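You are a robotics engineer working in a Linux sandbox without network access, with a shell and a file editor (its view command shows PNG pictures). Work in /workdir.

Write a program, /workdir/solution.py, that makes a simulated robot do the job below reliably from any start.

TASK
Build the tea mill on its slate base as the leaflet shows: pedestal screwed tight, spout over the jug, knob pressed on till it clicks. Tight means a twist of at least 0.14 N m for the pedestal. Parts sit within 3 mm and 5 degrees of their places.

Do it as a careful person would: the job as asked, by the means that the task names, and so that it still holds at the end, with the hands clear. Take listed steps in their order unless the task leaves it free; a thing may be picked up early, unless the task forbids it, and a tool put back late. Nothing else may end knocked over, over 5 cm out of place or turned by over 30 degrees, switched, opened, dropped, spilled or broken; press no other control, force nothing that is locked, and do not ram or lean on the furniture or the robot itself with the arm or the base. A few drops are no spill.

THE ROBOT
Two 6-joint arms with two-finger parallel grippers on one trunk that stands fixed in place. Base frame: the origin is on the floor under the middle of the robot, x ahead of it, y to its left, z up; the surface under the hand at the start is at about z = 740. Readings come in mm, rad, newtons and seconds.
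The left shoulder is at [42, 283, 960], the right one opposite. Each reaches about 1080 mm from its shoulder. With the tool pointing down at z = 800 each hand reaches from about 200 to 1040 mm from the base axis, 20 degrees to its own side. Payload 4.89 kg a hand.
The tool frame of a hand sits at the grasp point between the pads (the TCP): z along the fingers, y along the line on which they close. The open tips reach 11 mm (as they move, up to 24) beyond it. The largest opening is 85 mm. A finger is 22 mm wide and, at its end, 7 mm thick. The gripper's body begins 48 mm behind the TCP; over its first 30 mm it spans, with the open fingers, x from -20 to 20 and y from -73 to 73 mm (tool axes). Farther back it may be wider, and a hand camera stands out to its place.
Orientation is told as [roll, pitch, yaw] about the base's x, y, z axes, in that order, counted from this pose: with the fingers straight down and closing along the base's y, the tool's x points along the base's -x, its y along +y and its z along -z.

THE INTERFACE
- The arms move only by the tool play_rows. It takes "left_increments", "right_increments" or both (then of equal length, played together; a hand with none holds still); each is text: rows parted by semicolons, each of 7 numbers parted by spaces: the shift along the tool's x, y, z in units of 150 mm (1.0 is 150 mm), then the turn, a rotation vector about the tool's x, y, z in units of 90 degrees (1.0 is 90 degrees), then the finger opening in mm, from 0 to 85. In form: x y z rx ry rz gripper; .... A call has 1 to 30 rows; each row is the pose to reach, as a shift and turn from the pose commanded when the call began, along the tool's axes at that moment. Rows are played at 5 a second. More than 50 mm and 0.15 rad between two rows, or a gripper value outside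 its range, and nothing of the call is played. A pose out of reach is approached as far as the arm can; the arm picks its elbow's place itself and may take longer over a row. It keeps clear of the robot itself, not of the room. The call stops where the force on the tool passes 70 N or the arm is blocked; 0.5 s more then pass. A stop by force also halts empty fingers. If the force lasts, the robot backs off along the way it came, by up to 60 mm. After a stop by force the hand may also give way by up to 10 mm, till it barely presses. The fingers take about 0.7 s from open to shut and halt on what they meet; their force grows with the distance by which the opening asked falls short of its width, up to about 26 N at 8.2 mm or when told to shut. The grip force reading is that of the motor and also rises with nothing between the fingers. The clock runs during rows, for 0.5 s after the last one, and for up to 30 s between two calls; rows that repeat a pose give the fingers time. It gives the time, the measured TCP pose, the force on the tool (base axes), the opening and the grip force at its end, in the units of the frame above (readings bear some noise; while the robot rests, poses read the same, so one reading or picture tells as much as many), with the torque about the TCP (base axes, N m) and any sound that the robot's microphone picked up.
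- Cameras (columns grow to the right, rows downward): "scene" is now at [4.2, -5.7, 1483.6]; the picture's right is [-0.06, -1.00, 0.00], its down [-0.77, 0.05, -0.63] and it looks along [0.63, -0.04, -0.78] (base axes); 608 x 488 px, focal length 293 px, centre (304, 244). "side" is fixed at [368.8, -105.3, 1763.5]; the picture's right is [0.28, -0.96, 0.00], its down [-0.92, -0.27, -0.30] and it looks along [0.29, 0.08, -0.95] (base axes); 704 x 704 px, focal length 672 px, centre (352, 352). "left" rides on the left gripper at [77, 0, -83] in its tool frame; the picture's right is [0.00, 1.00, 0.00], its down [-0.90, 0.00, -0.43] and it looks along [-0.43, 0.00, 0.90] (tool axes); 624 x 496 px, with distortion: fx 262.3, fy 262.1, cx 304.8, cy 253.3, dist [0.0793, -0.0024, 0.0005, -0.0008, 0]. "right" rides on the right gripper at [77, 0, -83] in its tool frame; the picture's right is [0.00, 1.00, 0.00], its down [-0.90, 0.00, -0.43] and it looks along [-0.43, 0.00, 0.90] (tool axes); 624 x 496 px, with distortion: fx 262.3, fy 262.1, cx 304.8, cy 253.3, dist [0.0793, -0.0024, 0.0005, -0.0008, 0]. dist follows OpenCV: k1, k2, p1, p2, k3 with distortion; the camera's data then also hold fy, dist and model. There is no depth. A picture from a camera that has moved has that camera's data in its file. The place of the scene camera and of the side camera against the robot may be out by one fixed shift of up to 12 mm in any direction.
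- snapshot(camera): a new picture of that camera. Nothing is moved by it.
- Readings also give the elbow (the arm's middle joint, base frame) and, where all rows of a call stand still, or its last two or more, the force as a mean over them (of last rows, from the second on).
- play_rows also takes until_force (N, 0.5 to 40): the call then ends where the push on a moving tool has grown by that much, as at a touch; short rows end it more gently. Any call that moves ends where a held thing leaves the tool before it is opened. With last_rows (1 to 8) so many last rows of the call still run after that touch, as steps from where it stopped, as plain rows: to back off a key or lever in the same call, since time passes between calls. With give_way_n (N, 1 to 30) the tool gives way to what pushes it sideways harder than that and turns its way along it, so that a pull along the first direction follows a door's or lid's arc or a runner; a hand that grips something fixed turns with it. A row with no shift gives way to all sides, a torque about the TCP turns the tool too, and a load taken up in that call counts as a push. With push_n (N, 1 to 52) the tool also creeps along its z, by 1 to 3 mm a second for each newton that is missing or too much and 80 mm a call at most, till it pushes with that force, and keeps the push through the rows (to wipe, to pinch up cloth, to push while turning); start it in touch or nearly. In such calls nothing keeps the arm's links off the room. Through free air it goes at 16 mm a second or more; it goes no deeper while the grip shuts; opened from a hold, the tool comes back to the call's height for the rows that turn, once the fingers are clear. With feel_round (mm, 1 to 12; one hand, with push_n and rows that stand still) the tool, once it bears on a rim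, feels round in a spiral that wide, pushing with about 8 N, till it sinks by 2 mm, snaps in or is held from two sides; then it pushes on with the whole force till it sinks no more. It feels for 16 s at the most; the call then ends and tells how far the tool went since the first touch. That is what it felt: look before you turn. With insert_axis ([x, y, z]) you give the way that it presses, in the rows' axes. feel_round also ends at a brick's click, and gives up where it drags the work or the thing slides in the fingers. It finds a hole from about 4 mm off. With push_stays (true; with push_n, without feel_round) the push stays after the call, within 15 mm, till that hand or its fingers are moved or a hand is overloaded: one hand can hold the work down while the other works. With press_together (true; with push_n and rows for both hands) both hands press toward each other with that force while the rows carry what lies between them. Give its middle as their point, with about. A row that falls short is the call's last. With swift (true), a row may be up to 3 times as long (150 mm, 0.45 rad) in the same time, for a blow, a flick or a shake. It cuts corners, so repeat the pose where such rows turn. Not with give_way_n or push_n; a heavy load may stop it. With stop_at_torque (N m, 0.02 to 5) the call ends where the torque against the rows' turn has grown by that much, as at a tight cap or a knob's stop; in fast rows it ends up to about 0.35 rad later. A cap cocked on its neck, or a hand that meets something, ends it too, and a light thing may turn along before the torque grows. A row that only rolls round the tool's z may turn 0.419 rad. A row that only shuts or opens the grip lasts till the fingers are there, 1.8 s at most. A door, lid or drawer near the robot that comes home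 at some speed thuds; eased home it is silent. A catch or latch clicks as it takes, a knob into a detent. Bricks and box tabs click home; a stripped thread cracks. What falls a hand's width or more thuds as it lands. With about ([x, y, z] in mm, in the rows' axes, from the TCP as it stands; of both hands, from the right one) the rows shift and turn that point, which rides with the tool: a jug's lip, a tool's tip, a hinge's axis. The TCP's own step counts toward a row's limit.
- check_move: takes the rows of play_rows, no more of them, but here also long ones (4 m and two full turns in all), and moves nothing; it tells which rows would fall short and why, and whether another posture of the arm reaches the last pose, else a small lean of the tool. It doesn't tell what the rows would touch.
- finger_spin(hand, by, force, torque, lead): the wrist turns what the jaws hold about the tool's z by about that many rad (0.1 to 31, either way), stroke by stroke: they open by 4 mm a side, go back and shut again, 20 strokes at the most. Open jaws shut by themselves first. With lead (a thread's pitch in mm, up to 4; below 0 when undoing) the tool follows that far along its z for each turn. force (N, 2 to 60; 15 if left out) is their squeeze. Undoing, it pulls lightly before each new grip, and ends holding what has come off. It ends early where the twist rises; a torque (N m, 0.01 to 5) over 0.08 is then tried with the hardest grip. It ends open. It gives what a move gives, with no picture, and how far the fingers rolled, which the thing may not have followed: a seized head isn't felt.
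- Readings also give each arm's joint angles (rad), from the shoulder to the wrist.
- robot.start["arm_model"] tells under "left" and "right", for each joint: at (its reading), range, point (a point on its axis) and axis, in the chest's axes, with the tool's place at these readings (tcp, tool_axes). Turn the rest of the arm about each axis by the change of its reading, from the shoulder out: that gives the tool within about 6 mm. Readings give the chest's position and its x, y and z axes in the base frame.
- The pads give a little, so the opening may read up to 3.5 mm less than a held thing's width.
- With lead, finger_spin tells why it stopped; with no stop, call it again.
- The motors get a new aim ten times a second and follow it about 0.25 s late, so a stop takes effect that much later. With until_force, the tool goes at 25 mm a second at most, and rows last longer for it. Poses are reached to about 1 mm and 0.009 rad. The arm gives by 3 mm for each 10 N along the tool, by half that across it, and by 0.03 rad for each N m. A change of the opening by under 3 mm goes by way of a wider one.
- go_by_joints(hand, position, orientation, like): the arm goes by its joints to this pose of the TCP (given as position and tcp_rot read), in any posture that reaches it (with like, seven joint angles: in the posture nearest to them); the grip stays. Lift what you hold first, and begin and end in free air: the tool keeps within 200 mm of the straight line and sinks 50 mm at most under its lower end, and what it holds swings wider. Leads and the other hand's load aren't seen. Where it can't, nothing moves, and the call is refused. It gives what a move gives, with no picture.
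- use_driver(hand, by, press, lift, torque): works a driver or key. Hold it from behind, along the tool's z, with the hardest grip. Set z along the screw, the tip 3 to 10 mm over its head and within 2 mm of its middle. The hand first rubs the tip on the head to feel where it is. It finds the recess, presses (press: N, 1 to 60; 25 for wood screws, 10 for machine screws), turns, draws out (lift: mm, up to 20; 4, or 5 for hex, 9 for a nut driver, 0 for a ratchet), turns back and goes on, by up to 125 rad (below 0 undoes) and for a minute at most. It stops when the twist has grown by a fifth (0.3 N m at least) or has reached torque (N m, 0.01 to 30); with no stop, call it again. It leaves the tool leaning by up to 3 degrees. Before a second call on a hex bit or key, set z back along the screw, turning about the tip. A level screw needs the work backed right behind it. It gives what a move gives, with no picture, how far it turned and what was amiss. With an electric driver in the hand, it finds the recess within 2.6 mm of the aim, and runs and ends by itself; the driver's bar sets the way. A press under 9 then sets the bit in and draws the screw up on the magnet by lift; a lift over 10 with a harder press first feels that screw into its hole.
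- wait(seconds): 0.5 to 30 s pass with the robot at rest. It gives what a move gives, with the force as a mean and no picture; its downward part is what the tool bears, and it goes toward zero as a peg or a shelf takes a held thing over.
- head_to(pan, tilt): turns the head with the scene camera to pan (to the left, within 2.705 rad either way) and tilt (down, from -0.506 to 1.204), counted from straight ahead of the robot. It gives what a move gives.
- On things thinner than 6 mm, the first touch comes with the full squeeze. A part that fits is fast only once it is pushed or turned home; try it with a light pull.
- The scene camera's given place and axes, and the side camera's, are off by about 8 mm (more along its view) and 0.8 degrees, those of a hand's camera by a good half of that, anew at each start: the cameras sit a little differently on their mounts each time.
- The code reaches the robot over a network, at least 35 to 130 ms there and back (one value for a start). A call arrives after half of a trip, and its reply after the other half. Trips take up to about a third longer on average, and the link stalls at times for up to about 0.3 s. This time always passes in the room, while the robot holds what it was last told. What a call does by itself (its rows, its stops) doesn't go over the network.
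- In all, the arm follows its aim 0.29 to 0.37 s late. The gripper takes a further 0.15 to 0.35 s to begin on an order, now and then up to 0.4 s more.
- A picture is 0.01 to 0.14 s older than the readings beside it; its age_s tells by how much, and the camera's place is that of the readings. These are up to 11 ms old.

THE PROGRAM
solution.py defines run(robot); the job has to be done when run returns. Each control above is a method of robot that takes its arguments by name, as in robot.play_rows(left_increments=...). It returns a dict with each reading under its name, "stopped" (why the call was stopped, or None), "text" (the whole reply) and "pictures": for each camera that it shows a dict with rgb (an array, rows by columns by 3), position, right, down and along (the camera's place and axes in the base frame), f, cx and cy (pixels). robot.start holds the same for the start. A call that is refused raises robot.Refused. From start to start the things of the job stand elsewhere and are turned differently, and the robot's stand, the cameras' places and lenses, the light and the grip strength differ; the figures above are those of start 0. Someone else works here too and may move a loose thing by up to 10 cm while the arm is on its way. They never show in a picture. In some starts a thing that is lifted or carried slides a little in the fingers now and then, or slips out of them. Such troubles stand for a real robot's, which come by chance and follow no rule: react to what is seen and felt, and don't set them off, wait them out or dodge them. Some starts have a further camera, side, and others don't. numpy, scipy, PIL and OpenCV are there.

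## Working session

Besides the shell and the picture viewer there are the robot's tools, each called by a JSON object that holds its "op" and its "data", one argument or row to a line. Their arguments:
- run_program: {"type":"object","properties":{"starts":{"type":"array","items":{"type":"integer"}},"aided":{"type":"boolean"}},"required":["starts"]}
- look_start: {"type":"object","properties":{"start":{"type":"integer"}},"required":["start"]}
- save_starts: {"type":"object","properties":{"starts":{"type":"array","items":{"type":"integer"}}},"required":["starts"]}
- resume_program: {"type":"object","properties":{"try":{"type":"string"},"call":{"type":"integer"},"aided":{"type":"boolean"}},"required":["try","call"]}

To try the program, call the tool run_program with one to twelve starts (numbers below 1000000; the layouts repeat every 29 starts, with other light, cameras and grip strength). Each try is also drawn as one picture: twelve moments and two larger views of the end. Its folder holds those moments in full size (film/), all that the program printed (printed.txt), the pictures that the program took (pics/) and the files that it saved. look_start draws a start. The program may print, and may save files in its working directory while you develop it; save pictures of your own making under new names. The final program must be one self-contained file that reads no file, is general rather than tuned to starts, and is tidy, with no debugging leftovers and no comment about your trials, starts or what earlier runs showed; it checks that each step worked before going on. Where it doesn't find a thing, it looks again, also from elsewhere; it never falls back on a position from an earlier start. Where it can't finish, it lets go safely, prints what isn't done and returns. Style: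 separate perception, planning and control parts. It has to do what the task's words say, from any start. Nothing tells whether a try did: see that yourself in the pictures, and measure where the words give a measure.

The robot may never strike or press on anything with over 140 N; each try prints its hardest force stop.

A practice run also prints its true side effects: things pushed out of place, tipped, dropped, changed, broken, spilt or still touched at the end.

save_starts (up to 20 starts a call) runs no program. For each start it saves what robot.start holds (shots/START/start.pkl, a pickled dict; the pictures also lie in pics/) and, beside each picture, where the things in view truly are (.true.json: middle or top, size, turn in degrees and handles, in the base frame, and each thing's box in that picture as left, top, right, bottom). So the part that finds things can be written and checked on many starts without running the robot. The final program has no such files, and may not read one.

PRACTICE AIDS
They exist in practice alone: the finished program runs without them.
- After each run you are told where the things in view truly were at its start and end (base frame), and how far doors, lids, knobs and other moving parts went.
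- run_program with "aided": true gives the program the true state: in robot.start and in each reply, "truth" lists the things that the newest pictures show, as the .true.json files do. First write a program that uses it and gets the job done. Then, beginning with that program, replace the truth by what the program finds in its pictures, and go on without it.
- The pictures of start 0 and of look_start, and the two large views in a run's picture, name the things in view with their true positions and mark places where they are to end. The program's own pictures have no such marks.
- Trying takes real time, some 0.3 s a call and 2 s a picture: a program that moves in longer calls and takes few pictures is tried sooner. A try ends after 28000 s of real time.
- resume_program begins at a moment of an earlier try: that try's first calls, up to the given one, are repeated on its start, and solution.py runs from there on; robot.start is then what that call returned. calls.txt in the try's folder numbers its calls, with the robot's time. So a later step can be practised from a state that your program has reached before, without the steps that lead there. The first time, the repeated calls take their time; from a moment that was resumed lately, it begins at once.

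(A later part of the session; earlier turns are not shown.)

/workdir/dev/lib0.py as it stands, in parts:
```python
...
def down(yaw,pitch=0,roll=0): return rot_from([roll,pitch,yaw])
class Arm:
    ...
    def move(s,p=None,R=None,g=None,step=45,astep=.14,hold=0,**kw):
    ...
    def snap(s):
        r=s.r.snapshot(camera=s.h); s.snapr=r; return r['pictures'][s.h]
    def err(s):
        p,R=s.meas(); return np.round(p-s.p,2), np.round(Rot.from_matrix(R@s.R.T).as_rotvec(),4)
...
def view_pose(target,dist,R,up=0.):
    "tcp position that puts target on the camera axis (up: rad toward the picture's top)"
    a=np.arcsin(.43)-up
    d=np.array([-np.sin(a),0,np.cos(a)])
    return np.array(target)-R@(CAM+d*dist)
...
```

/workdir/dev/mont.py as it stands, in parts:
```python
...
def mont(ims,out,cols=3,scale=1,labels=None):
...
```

View /workdir/tmp/a.png

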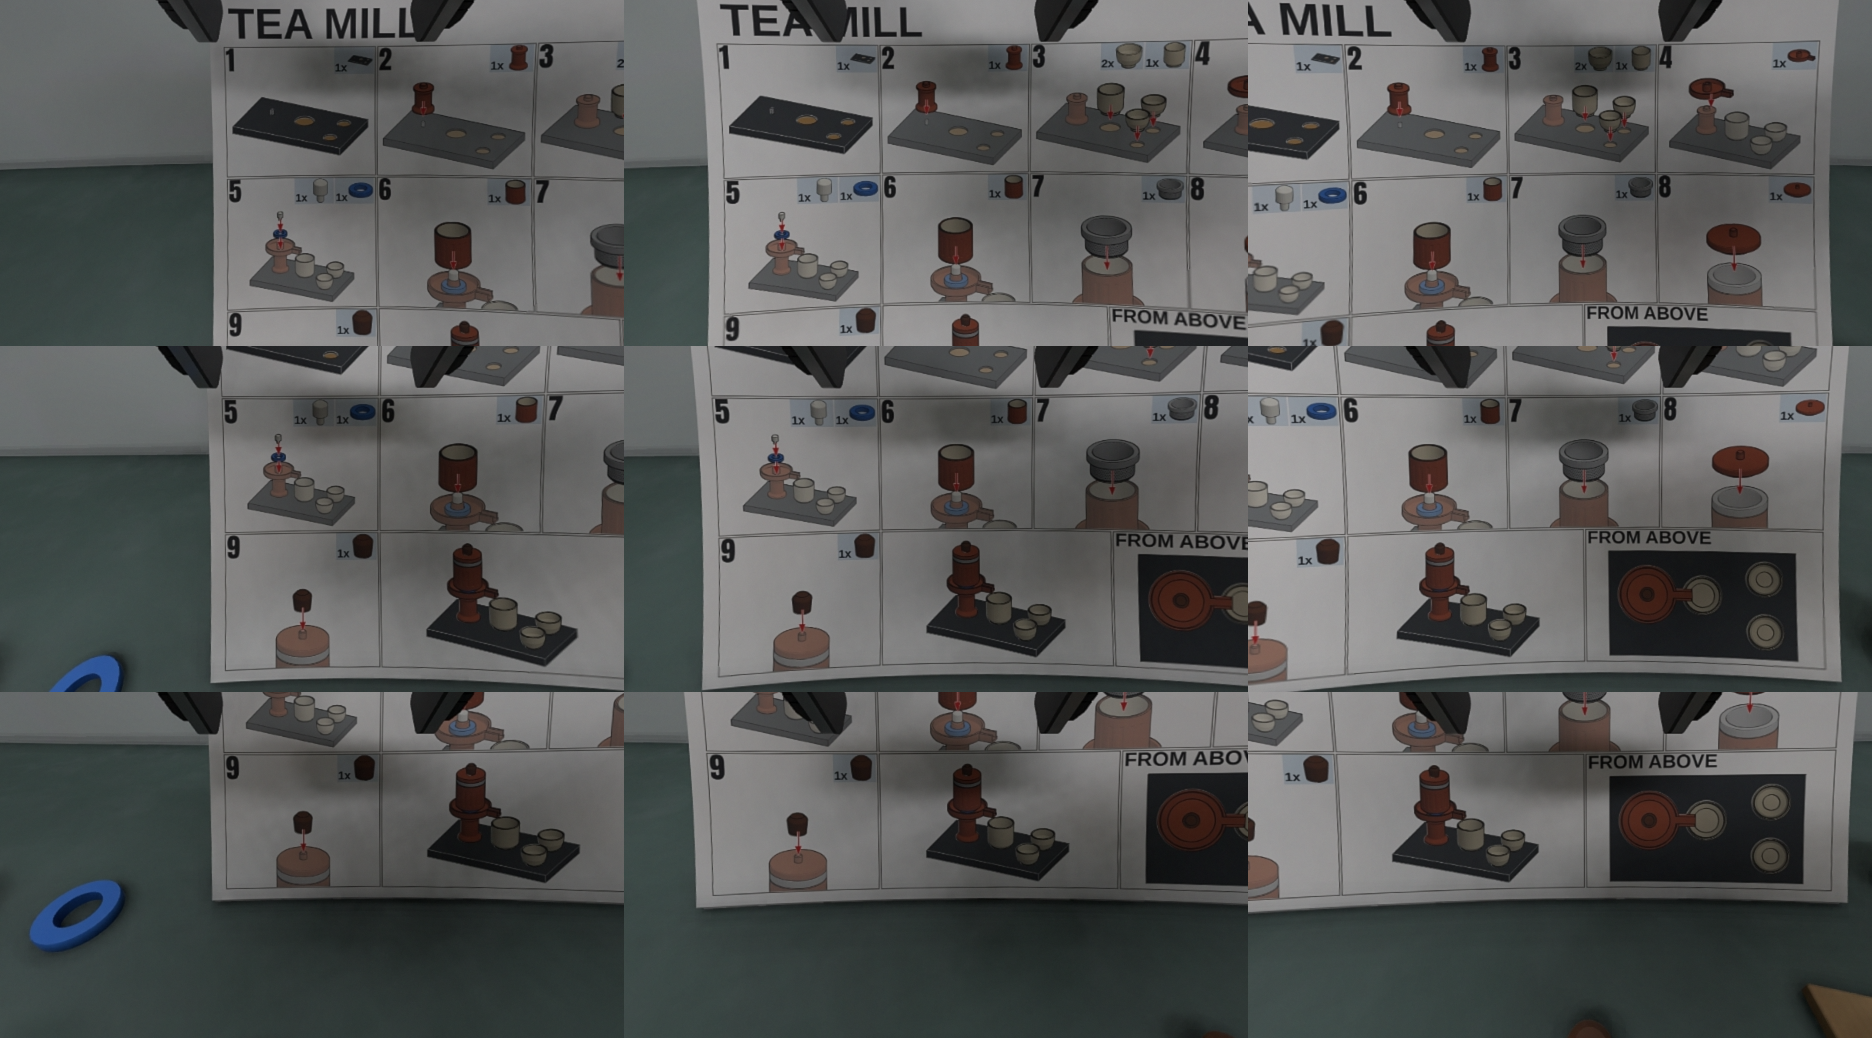

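```bash
cd /workdir; cat > dev/e2.py <<'EOF'
def run(robot):
    T=robot.start['truth']
    L=Arm(robot,'left'); Rr=Arm(robot,'right')
    log=[]
    def shot(A,name,p,R):
        A.move(p,R,hold=2); e=A.err(); pic=A.snap()
        print(name,np.round(p),e, A.err()); log.append((name,A.h,pic,A.snapr[A.h+'_position'],A.snapr[A.h+'_tcp_rot']))
    L.move([550,450,1050])
    R=down(0,-0.95)
    for y,s in ((90,.5),(-10,.5),(-110,.5),(-210,.5),(90,.2),(-50,.22),(-10,.75),(-110,.75),(-210,.75)):
        t=np.array([800+135*s,y,740+265*s])
        shot(Rr,'leaf',view_pose(t,128,R,up=0.3),R)
    Rr.move([600,-200,950],down(0))
    for A in (Rr,L):
        for t in T:
            c=np.array(t['centre'])
            if 'board' in t['name'] or 'leaf' in t['name']: continue
            if (c[1]>100)!=(A is L): continue
            cs=[c]
            if 'slate' in t['name']: cs=[c+[0,80,5],c+[0,0,0],c+[0,-90,0]]
            for c in cs:
                top=t['foot_top_z'][1]
                A.move([A.p[0],A.p[1],max(A.p[2],900)])
                # straight down view
                R=down(0)
                p=np.array([c[0]+62,c[1],top+30]) if c[0]<700 else np.array([c[0]-62,c[1],top+30])
                if c[0]>=700: R=down(np.pi/2 if A is Rr else -np.pi/2); p=np.array([c[0],c[1]+(62 if A is Rr else -62),top+30])
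                p[2]=max(p[2],835)
                A.move([p[0],p[1],900],R); shot(A,t['name'],p,R)
                R=down(0,-0.5); p=view_pose(c,170,R); p[2]=max(p[2],830)
                if p[0]>770 and abs(p[1]+60)<290: continue
                A.move([p[0],p[1],900],R); shot(A,t['name'],p,R)
        A.move([A.p[0],A.p[1],1000]); A.move([550,450 if A is L else -400,1050],down(0))
    pickle.dump(log,open('log.pkl','wb'))
EOF
cat dev/lib0.py dev/e2.py > solution.py
```

```text
(no output)
```

{"op": "run_program", "data": {
  "starts": [0],
  "aided": true
}}

```text
start 0: the program crashed; ended at 5 s after 3 calls; force stops 0; side effects: none; picture: runs/004_start0/film.png
truly, at the start (base frame, mm): slate base middle [585.0, -30.0, 756.0], turned -90.0 degrees; spout dish middle [534.0, -283.0, 763.0], turned -4.0 degrees; blue seal ring middle [789.0, 223.0, 744.0], turned 165.0 degrees; valve core middle [694.0, -16.0, 753.0], turned 131.0 degrees; brewing pot middle [676.0, 245.0, 777.0], turned 140.0 degrees; steel strainer middle [671.0, 338.0, 763.0], turned -105.0 degrees; brewing pot lid middle [788.0, 314.0, 751.0], turned -179.0 degrees; serving jug middle [525.0, -409.0, 768.0], turned 1.0 degrees; sipping cup middle [697.0, -246.0, 766.0], turned 170.0 degrees; sipping cup middle [808.0, -328.0, 758.0], turned -99.0 degrees; pedestal middle [437.0, -74.0, 772.0], turned 149.0 degrees; wooden knob middle [723.0, -110.0, 750.0], turned 10.0 degrees; mill parts board middle [585.0, 272.0, 750.0], turned -95.0 degrees; mill ware board middle [620.0, -291.0, 744.0], turned -98.0 degrees; tea mill leaflet middle [890.0, -62.0, 873.0], turned -89.0 degrees
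truly, at the end (base frame, mm): slate base middle [585.0, -30.0, 756.0], turned -90.0 degrees; spout dish middle [534.0, -283.0, 763.0], turned -4.0 degrees; blue seal ring middle [789.0, 223.0, 744.0], turned 165.0 degrees; valve core middle [694.0, -16.0, 753.0], turned 131.0 degrees; brewing pot middle [676.0, 245.0, 777.0], turned 140.0 degrees; steel strainer middle [671.0, 338.0, 763.0], turned -105.0 degrees; brewing pot lid middle [788.0, 314.0, 751.0], turned -179.0 degrees; serving jug middle [525.0, -409.0, 768.0], turned 1.0 degrees; sipping cup middle [697.0, -246.0, 766.0], turned 170.0 degrees; sipping cup middle [808.0, -328.0, 758.0], turned -99.0 degrees; pedestal middle [437.0, -74.0, 772.0], turned 149.0 degrees; wooden knob middle [723.0, -110.0, 750.0], turned 10.0 degrees; tea mill leaflet middle [890.0, -62.0, 873.0], turned -89.0 degrees; mill parts board middle [585.0, 272.0, 750.0], turned -95.0 degrees
leaf [866.  90. 946.] (array([-0.15, -1.4 , -0.44]), array([ 0.   ,  0.001, -0.002])) (array([-0.15, -1.4 , -0.44]), array([ 0.   ,  0.001, -0.002]))
Traceback (most recent call last):
  File "solution.py", line 58, in run
    shot(Rr,'leaf',view_pose(t,128,R,up=0.3),R)
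    ~~~~^^^^^^^^^^^^^^^^^^^^^^^^^^^^^^^^^^^^^^^
  File "solution.py", line 53, in shot
    print(name,np.round(p),e, A.err()); log.append((name,A.h,pic,A.snapr[A.h+'_position'],A.snapr[A.h+'_tcp_rot']))
                                                                 ~~~~~~~^^^^^^^^^^^^^^^^^
KeyError: 'right_position'
```

```bash
cd /workdir; sed -i "s/A.snapr\[A.h+'_position'\],A.snapr\[A.h+'_tcp_rot'\]/A.last[A.h+'_position'],A.last[A.h+'_tcp_rot']/; s/print(name,np.round(p),e, A.err())/print(name,np.round(p),e)/" dev/e2.py; echo "    print(Rr.snapr['text'], Rr.snapr.keys())" >> dev/e2.py; cat dev/lib0.py dev/e2.py > solution.py
```

```text
(no output)
```

{"op": "run_program", "data": {
  "starts": [0],
  "aided": true
}}

```text
start 0: the program ran to its end; ended at 153 s after 119 calls; force stops 0; side effects: none; picture: runs/005_start0/film.png
truly, at the start (base frame, mm): slate base middle [585.0, -30.0, 756.0], turned -90.0 degrees; spout dish middle [534.0, -283.0, 763.0], turned -4.0 degrees; blue seal ring middle [789.0, 223.0, 744.0], turned 165.0 degrees; valve core middle [694.0, -16.0, 753.0], turned 131.0 degrees; brewing pot middle [676.0, 245.0, 777.0], turned 140.0 degrees; steel strainer middle [671.0, 338.0, 763.0], turned -105.0 degrees; brewing pot lid middle [788.0, 314.0, 751.0], turned -179.0 degrees; serving jug middle [525.0, -409.0, 768.0], turned 1.0 degrees; sipping cup middle [697.0, -246.0, 766.0], turned 170.0 degrees; sipping cup middle [808.0, -328.0, 758.0], turned -99.0 degrees; pedestal middle [437.0, -74.0, 772.0], turned 149.0 degrees; wooden knob middle [723.0, -110.0, 750.0], turned 10.0 degrees; mill parts board middle [585.0, 272.0, 750.0], turned -95.0 degrees; mill ware board middle [620.0, -291.0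, 744.0], turned -98.0 degrees; tea mill leaflet middle [890.0, -62.0, 873.0], turned -89.0 degrees
truly, at the end (base frame, mm): slate base middle [585.0, -30.0, 756.0], turned -90.0 degrees; spout dish middle [534.0, -283.0, 763.0], turned -4.0 degrees; blue seal ring middle [789.0, 223.0, 744.0], turned 165.0 degrees; valve core middle [694.0, -16.0, 753.0], turned 131.0 degrees; brewing pot middle [676.0, 245.0, 777.0], turned 140.0 degrees; steel strainer middle [671.0, 338.0, 763.0], turned -105.0 degrees; brewing pot lid middle [788.0, 314.0, 751.0], turned -179.0 degrees; serving jug middle [525.0, -409.0, 768.0], turned 1.0 degrees; sipping cup middle [697.0, -246.0, 766.0], turned 170.0 degrees; sipping cup middle [808.0, -328.0, 758.0], turned -99.0 degrees; pedestal middle [437.0, -74.0, 772.0], turned 149.0 degrees; wooden knob middle [723.0, -110.0, 750.0], turned 10.0 degrees; mill ware board middle [620.0, -291.0, 744.0], turned -98.0 degrees; mill parts board middle [585.0, 272.0, 750.0], turned -95.0 degrees
 base [555.  50. 830.] (array([-2.73, -0.9 ,  0.3 ]), array([-0.0018, -0.001 , -0.005 ]))
slate base [647. -30. 835.] (array([-0.5, -1. , -1.5]), array([ 0.   , -0.   , -0.003]))
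slate base [555. -30. 830.] (array([-1.43, -0.2 , -0.1 ]), array([ 0.   , -0.003,  0.002]))
slate base [ 647. -120.  835.] (array([-0.1,  0. ,  0.3]), array([ 0.002, -0.004,  0.001]))
slate base [ 555. -120.  830.] (array([-0.73, -0.8 , -0.5 ]), array([ 0.0018,  0.001 , -0.002 ]))
spout dish [ 596. -283.  835.] (array([-0.3, -1.2, -1. ]), array([0.   , 0.002, 0.   ]))
spout dish [ 504. -283.  830.] (array([ 0.87, -0.1 , -0.3 ]), array([-0.   ,  0.003,  0.002]))
valve core [756. -16. 835.] (array([-0.3,  1. ,  1.4]), array([-0.   , -0.002, -0.003]))
valve core [664. -16. 830.] (array([ 0.87, -3.1 ,  0.7 ]), array([0.0018, 0.001 , 0.001 ]))
serving jug [ 587. -409.  835.] (array([ 0.3, -0.5,  0.7]), array([-0.003, -0.001,  0.004]))
serving jug [ 495. -409.  832.] (array([-0.73, -1.4 , -2.12]), array([-0.0044, -0.001 ,  0.0046]))
sipping cup [ 759. -246.  835.] (array([-0.5, -0.8,  1.1]), array([ 0.002, -0.004, -0.002]))
sipping cup [ 667. -246.  830.] (array([-0.63, -0.4 ,  0.7 ]), array([-0.0044, -0.001 , -0.0024]))
sipping cup [ 808. -266.  835.] (array([-0.1, -2. , -1.7]), array([-0.002 ,  0.002 ,  0.0002]))
pedestal [499. -74. 835.] (array([ 0. , -0.5,  1.3]), array([-0.004, -0.   ,  0.005]))
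pedestal [407. -74. 836.] (array([1.77, 0.5 , 0.68]), array([ 0.   ,  0.001, -0.   ]))
wooden knob [723. -48. 835.] (array([ 0. , -2.2,  0.6]), array([-0.    ,  0.002 ,  0.0002]))
wooden knob [ 693. -110.  830.] (array([ 0.17, -1.8 ,  1.4 ]), array([ 0.0026,  0.001 , -0.0006]))
blue seal ring [789. 161. 835.] (array([ 0.6, -0.4,  2.1]), array([ 0.    ,  0.002 , -0.0002]))
blue seal ring [759. 223. 830.] (array([-1.13, -0.2 ,  1.8 ]), array([-0.0018, -0.002 , -0.001 ]))
brewing pot [738. 245. 836.] (array([ 0.9, -1.1,  1.5]), array([-0.   ,  0.002,  0.   ]))
brewing pot [646. 245. 841.] (array([ 0.47, -0.8 , -0.52]), array([ 0.0018, -0.001 , -0.    ]))
steel strainer [733. 338. 835.] (array([-0.4, -0.4,  0.4]), array([-0.   , -0.002, -0.003]))
steel strainer [641. 338. 830.] (array([1.47, 0.  , 1.6 ]), array([ 0.0026,  0.001 , -0.0056]))
brewing pot lid [788. 252. 835.] (array([0. , 0.7, 0.4]), array([-0.005 , -0.002 , -0.0032]))
brewing pot lid [758. 314. 830.] (array([-0.03, -1.6 , -0.3 ]), array([ 0.   , -0.003, -0.   ]))
taken dict_keys(['stopped', 'text', 'taken', 'truth', 'pictures'])
```

```bash
cd /workdir; ls runs/005_start0; cat > dev/v.py <<'EOF'
import cv2,numpy as np,pickle,sys
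sys.path.insert(0,'dev'); from mont import mont
log=pickle.load(open('runs/005_start0/log.pkl','rb'))
g=lambda x:(255*(x/255.)**.65).astype(np.uint8)
ims=[g(l[2]['rgb'][::-1,::-1,::-1])[170:480,130:520] for l in log[:9]]
mont(ims,'tmp/a.png',3,1.6)
ims=[g(l[2]['rgb'][::-1,::-1,::-1]) for l in log[9:]]
print(len(ims))
mont(ims[:12],'tmp/b.png',3,1,[l[0] for l in log[9:]])
EOF
python3 dev/v.py
```

```text
calls.txt
film
film.png
log.pkl
pics
printed.txt
solution.py
27
```

View /workdir/tmp/a.png

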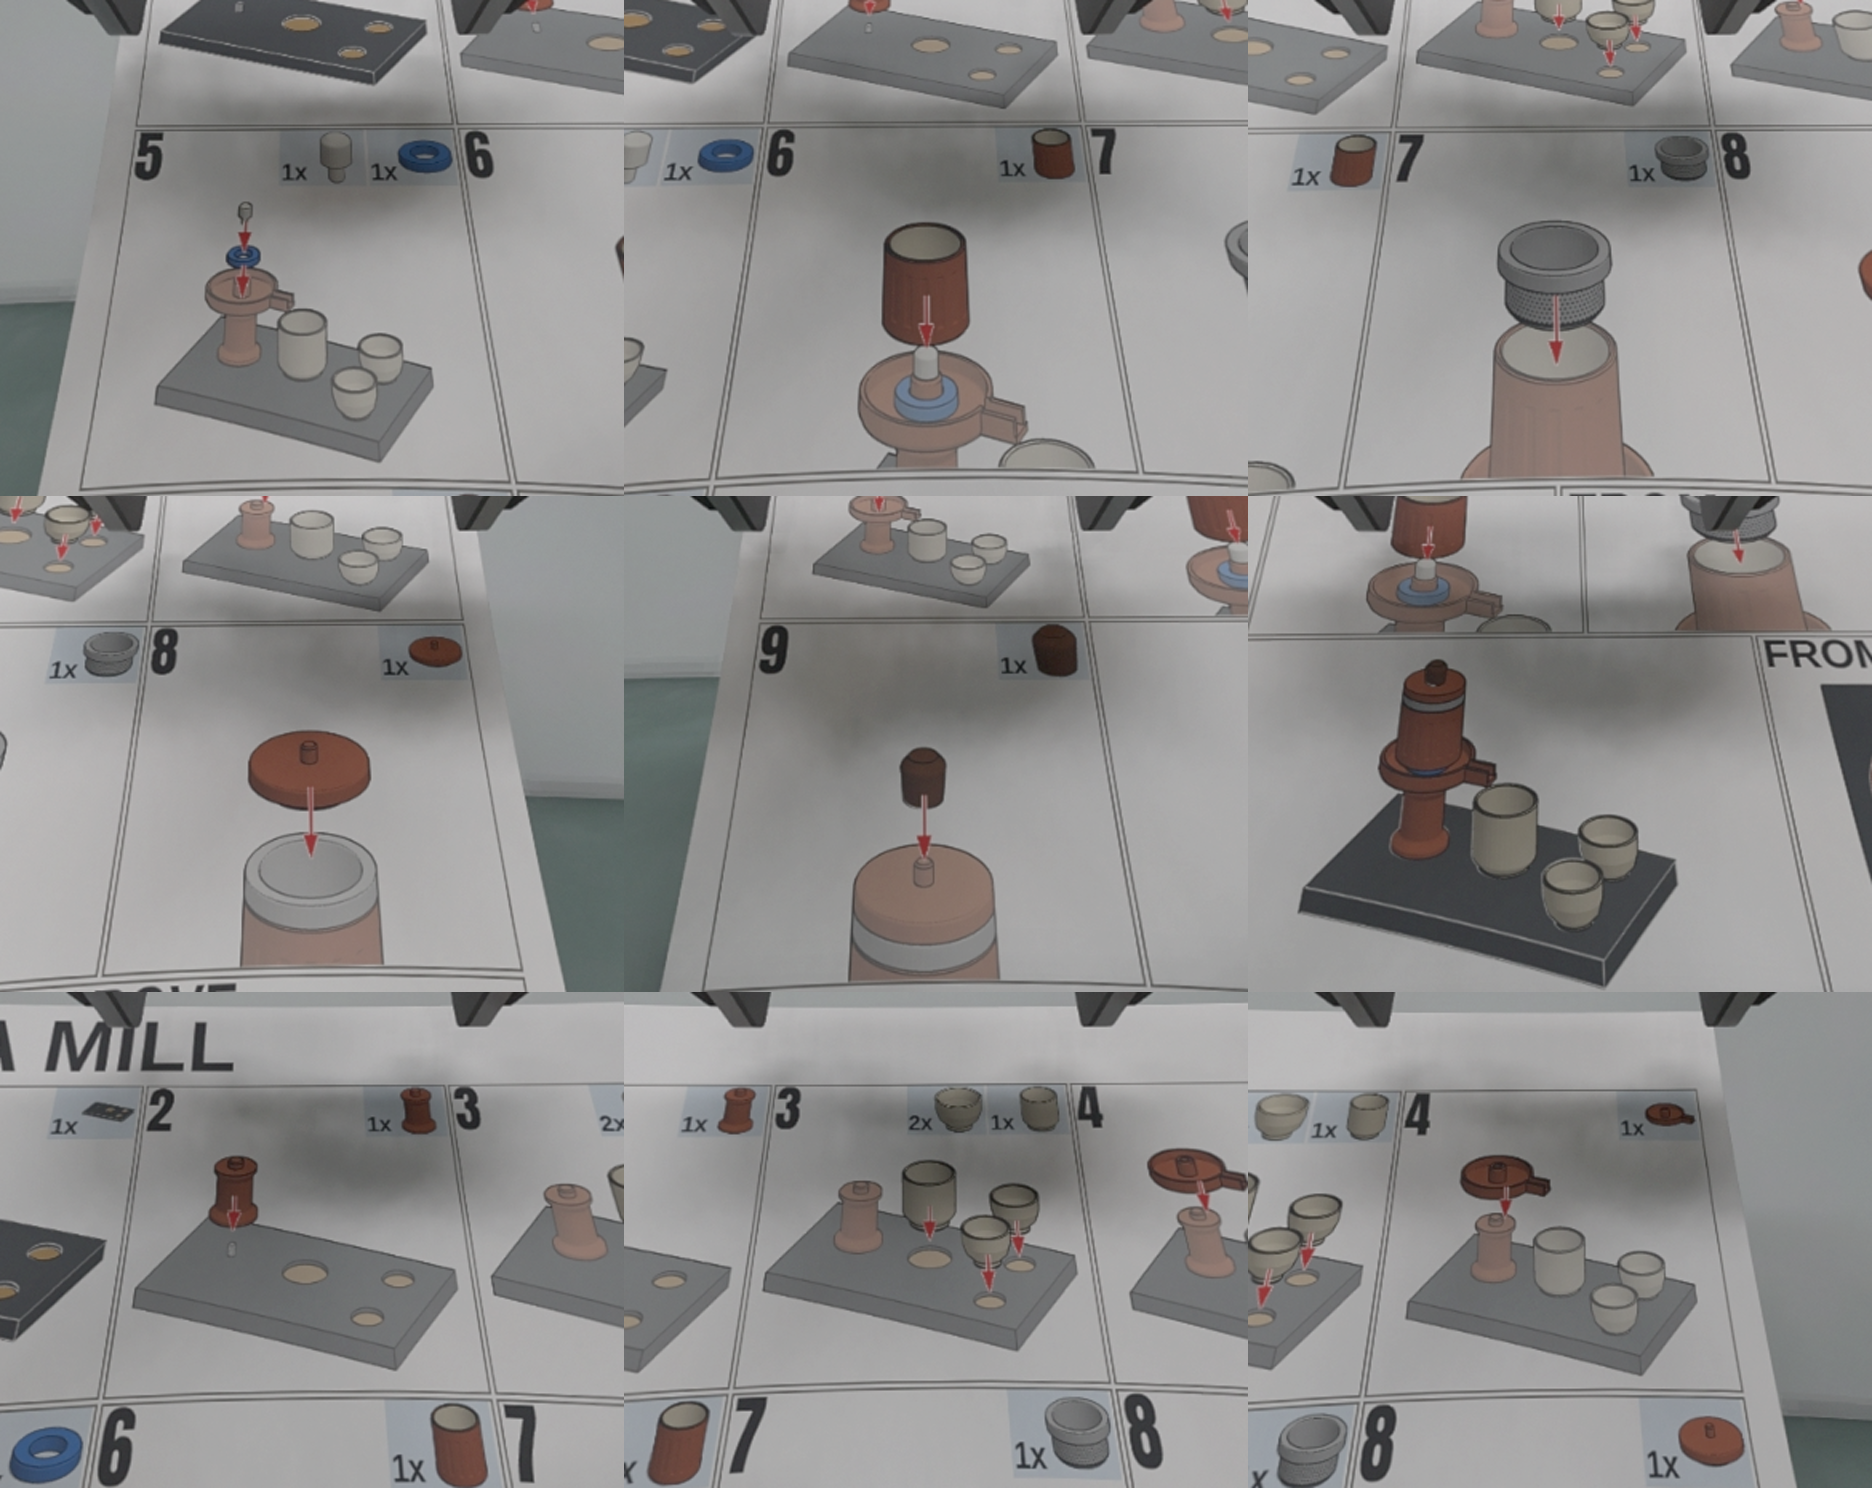

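View /workdir/tmp/b.png

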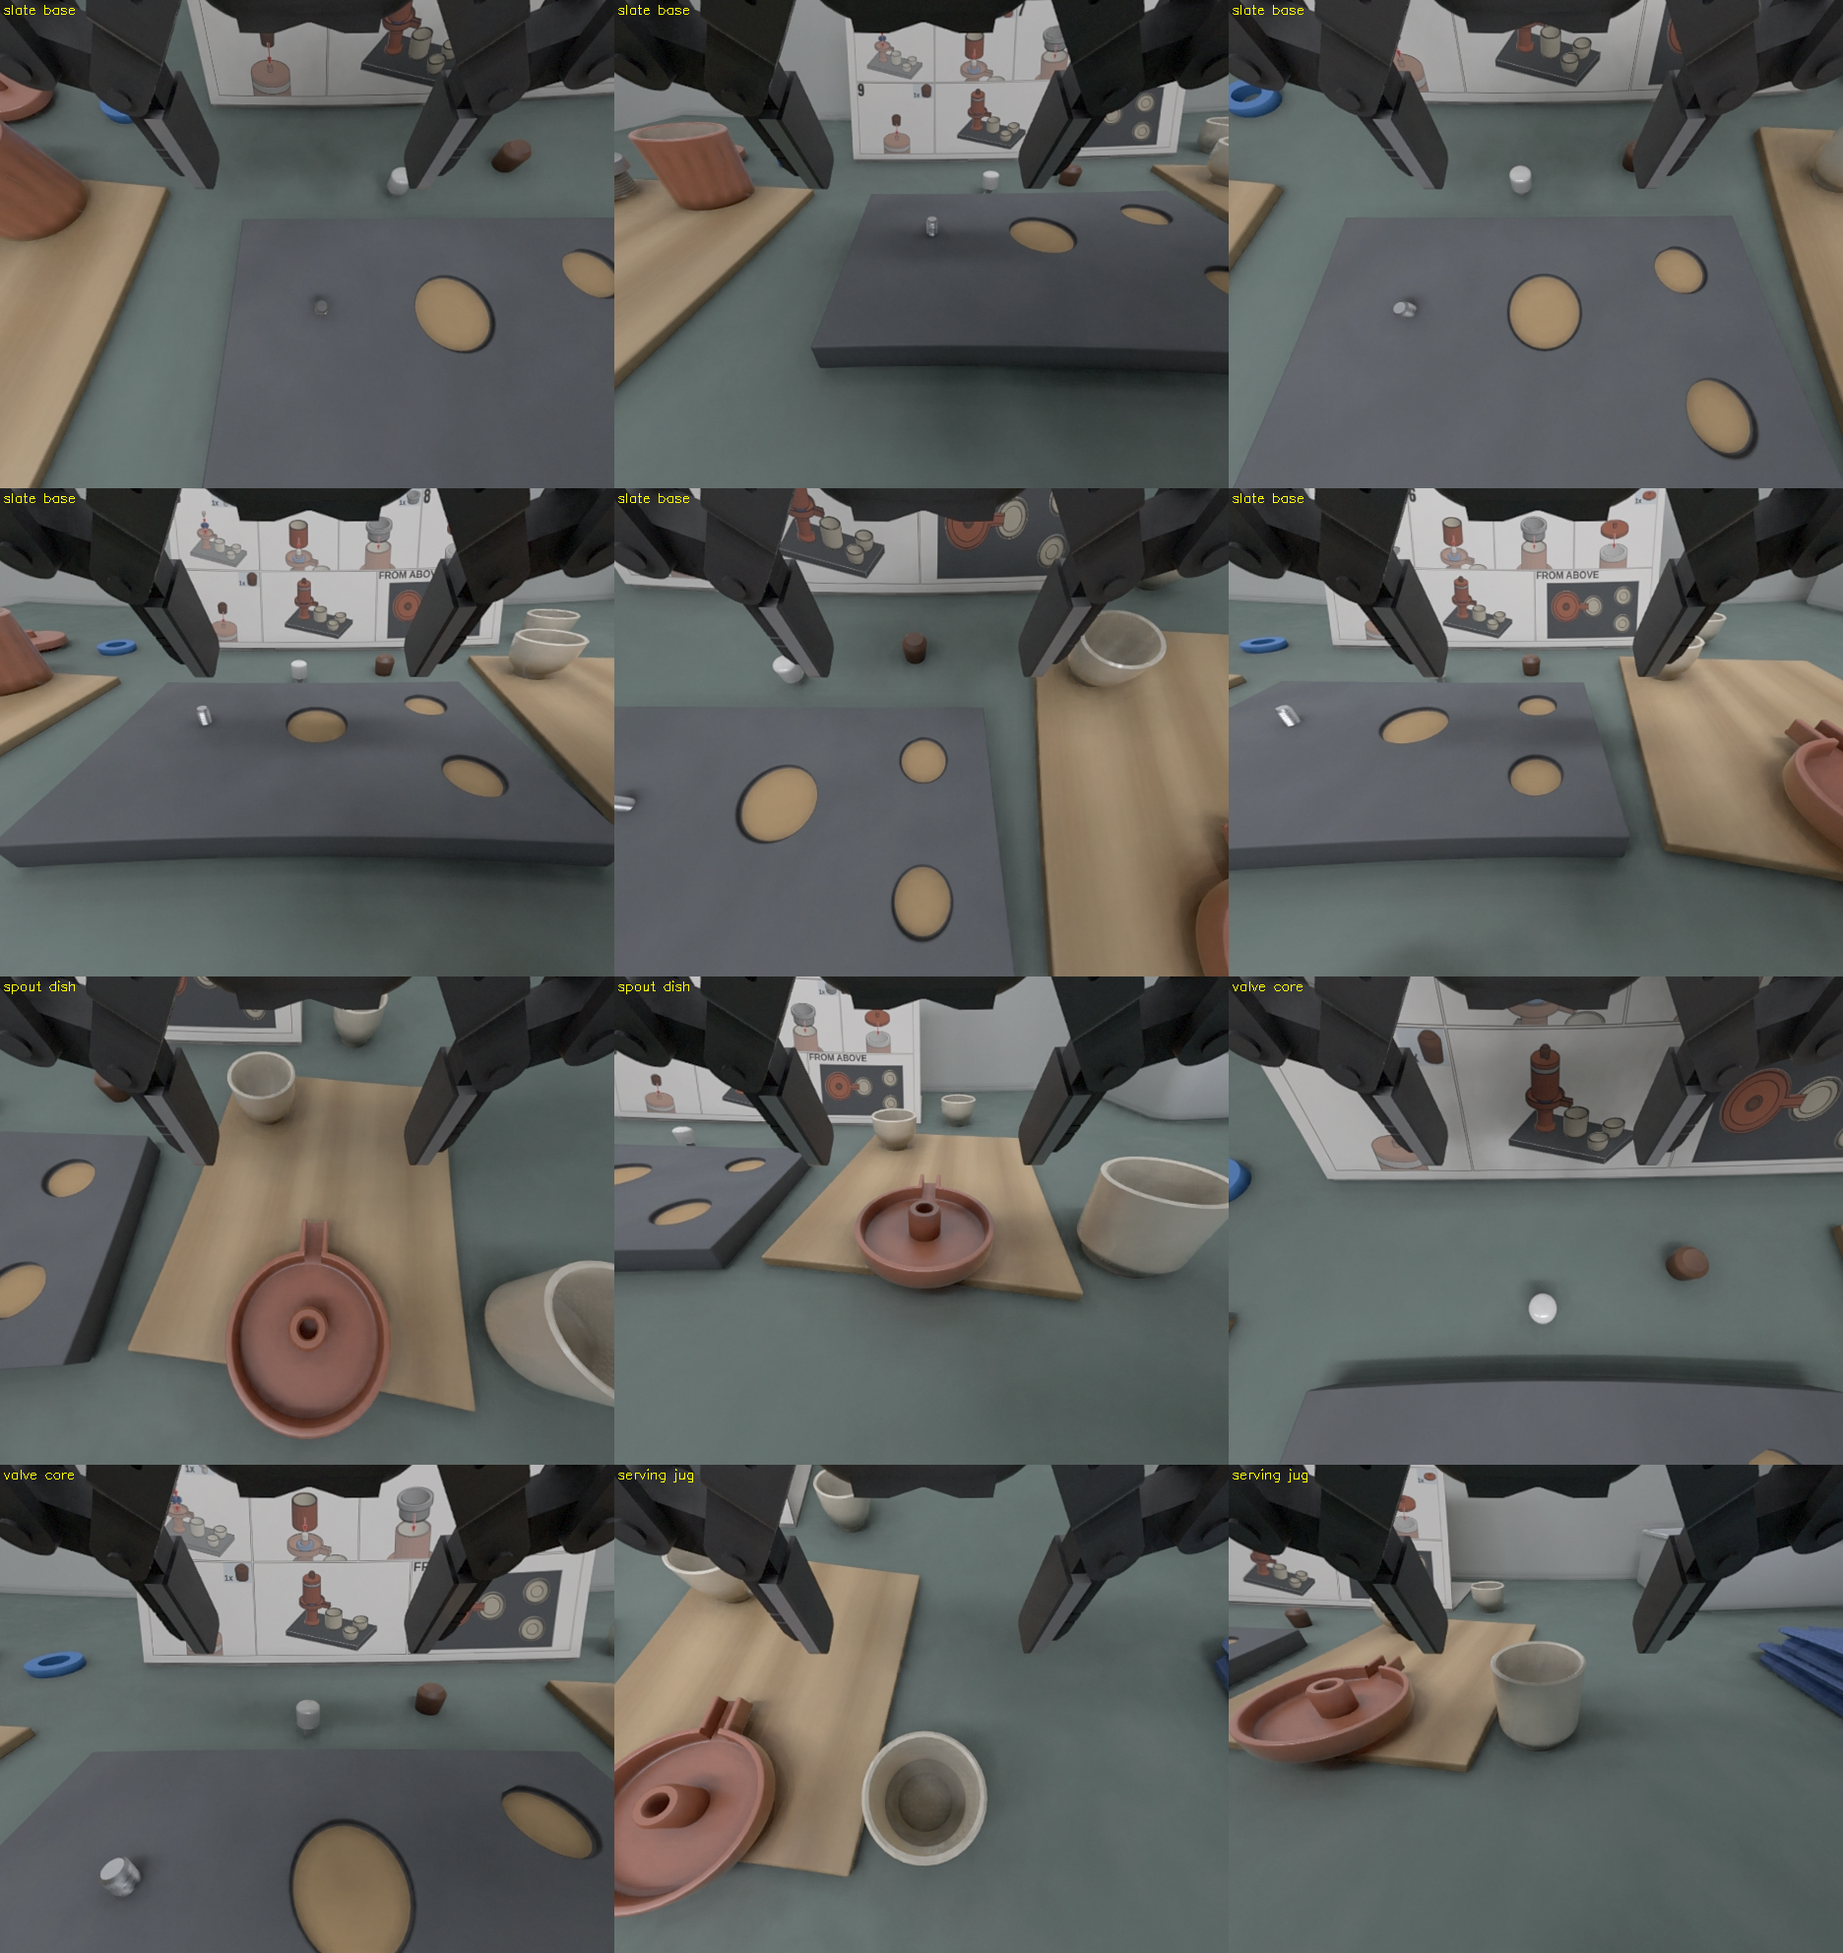

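```bash
cd /workdir; cat > dev/cam.py <<'EOF'
import numpy as np, cv2
def project(pic,P):
    P=np.atleast_2d(P).astype(float)-pic['position']
    z=P@pic['along']; x=P@pic['right']/z; y=P@pic['down']/z
    if 'dist' in pic:
        k1,k2,p1,p2,k3=pic['dist']; r2=x*x+y*y; s=1+k1*r2+k2*r2*r2+k3*r2**3
        x,y=x*s+2*p1*x*y+p2*(r2+2*x*x), y*s+p1*(r2+2*y*y)+2*p2*x*y
    return np.stack([x*pic['f']+pic['cx'],y*pic.get('fy',pic['f'])+pic['cy']],-1)
def virtual(pic,c,half,n=400):
    "undistorted view looking at c"
    a=np.array(c,float)-pic['position']; d=np.linalg.norm(a); a/=d
    r=np.cross(a,[0,0,1.]) if abs(a[2])<.97 else np.cross(a,pic['down'])
    r/=np.linalg.norm(r); dn=np.cross(a,r)
    u=np.linspace(-half,half,n); U,V=np.meshgrid(u,u)
    P=c+U[...,None]*r+V[...,None]*dn
    q=project(pic,P.reshape(-1,3)).reshape(n,n,2).astype(np.float32)
    return cv2.remap(pic['rgb'][...,::-1].copy(),q[...,0],q[...,1],cv2.INTER_CUBIC)
gam=lambda x:(255*(x/255.)**.65).astype(np.uint8)
EOF
cat > dev/v.py <<'EOF'
import cv2,numpy as np,pickle,sys,json
sys.path.insert(0,'dev'); from mont import mont; from cam import *
log=pickle.load(open('runs/005_start0/log.pkl','rb'))
T=json.load(open('shots/0/pics/000_scene.true.json'))['things']
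ims=[];lab=[]
for l in log[15:]:
    ts=[t for t in T if t['name']==l[0]]
    t=min(ts,key=lambda t:np.linalg.norm(np.array(t['centre'])-l[2]['position']))
    ims.append(gam(virtual(l[2],np.array(t['centre']),max(t['size'])*.75,300))); lab.append(l[0])
mont(ims,'tmp/a.png',6,1,lab)
EOF
python3 dev/v.py
```

```text
(no output)
```

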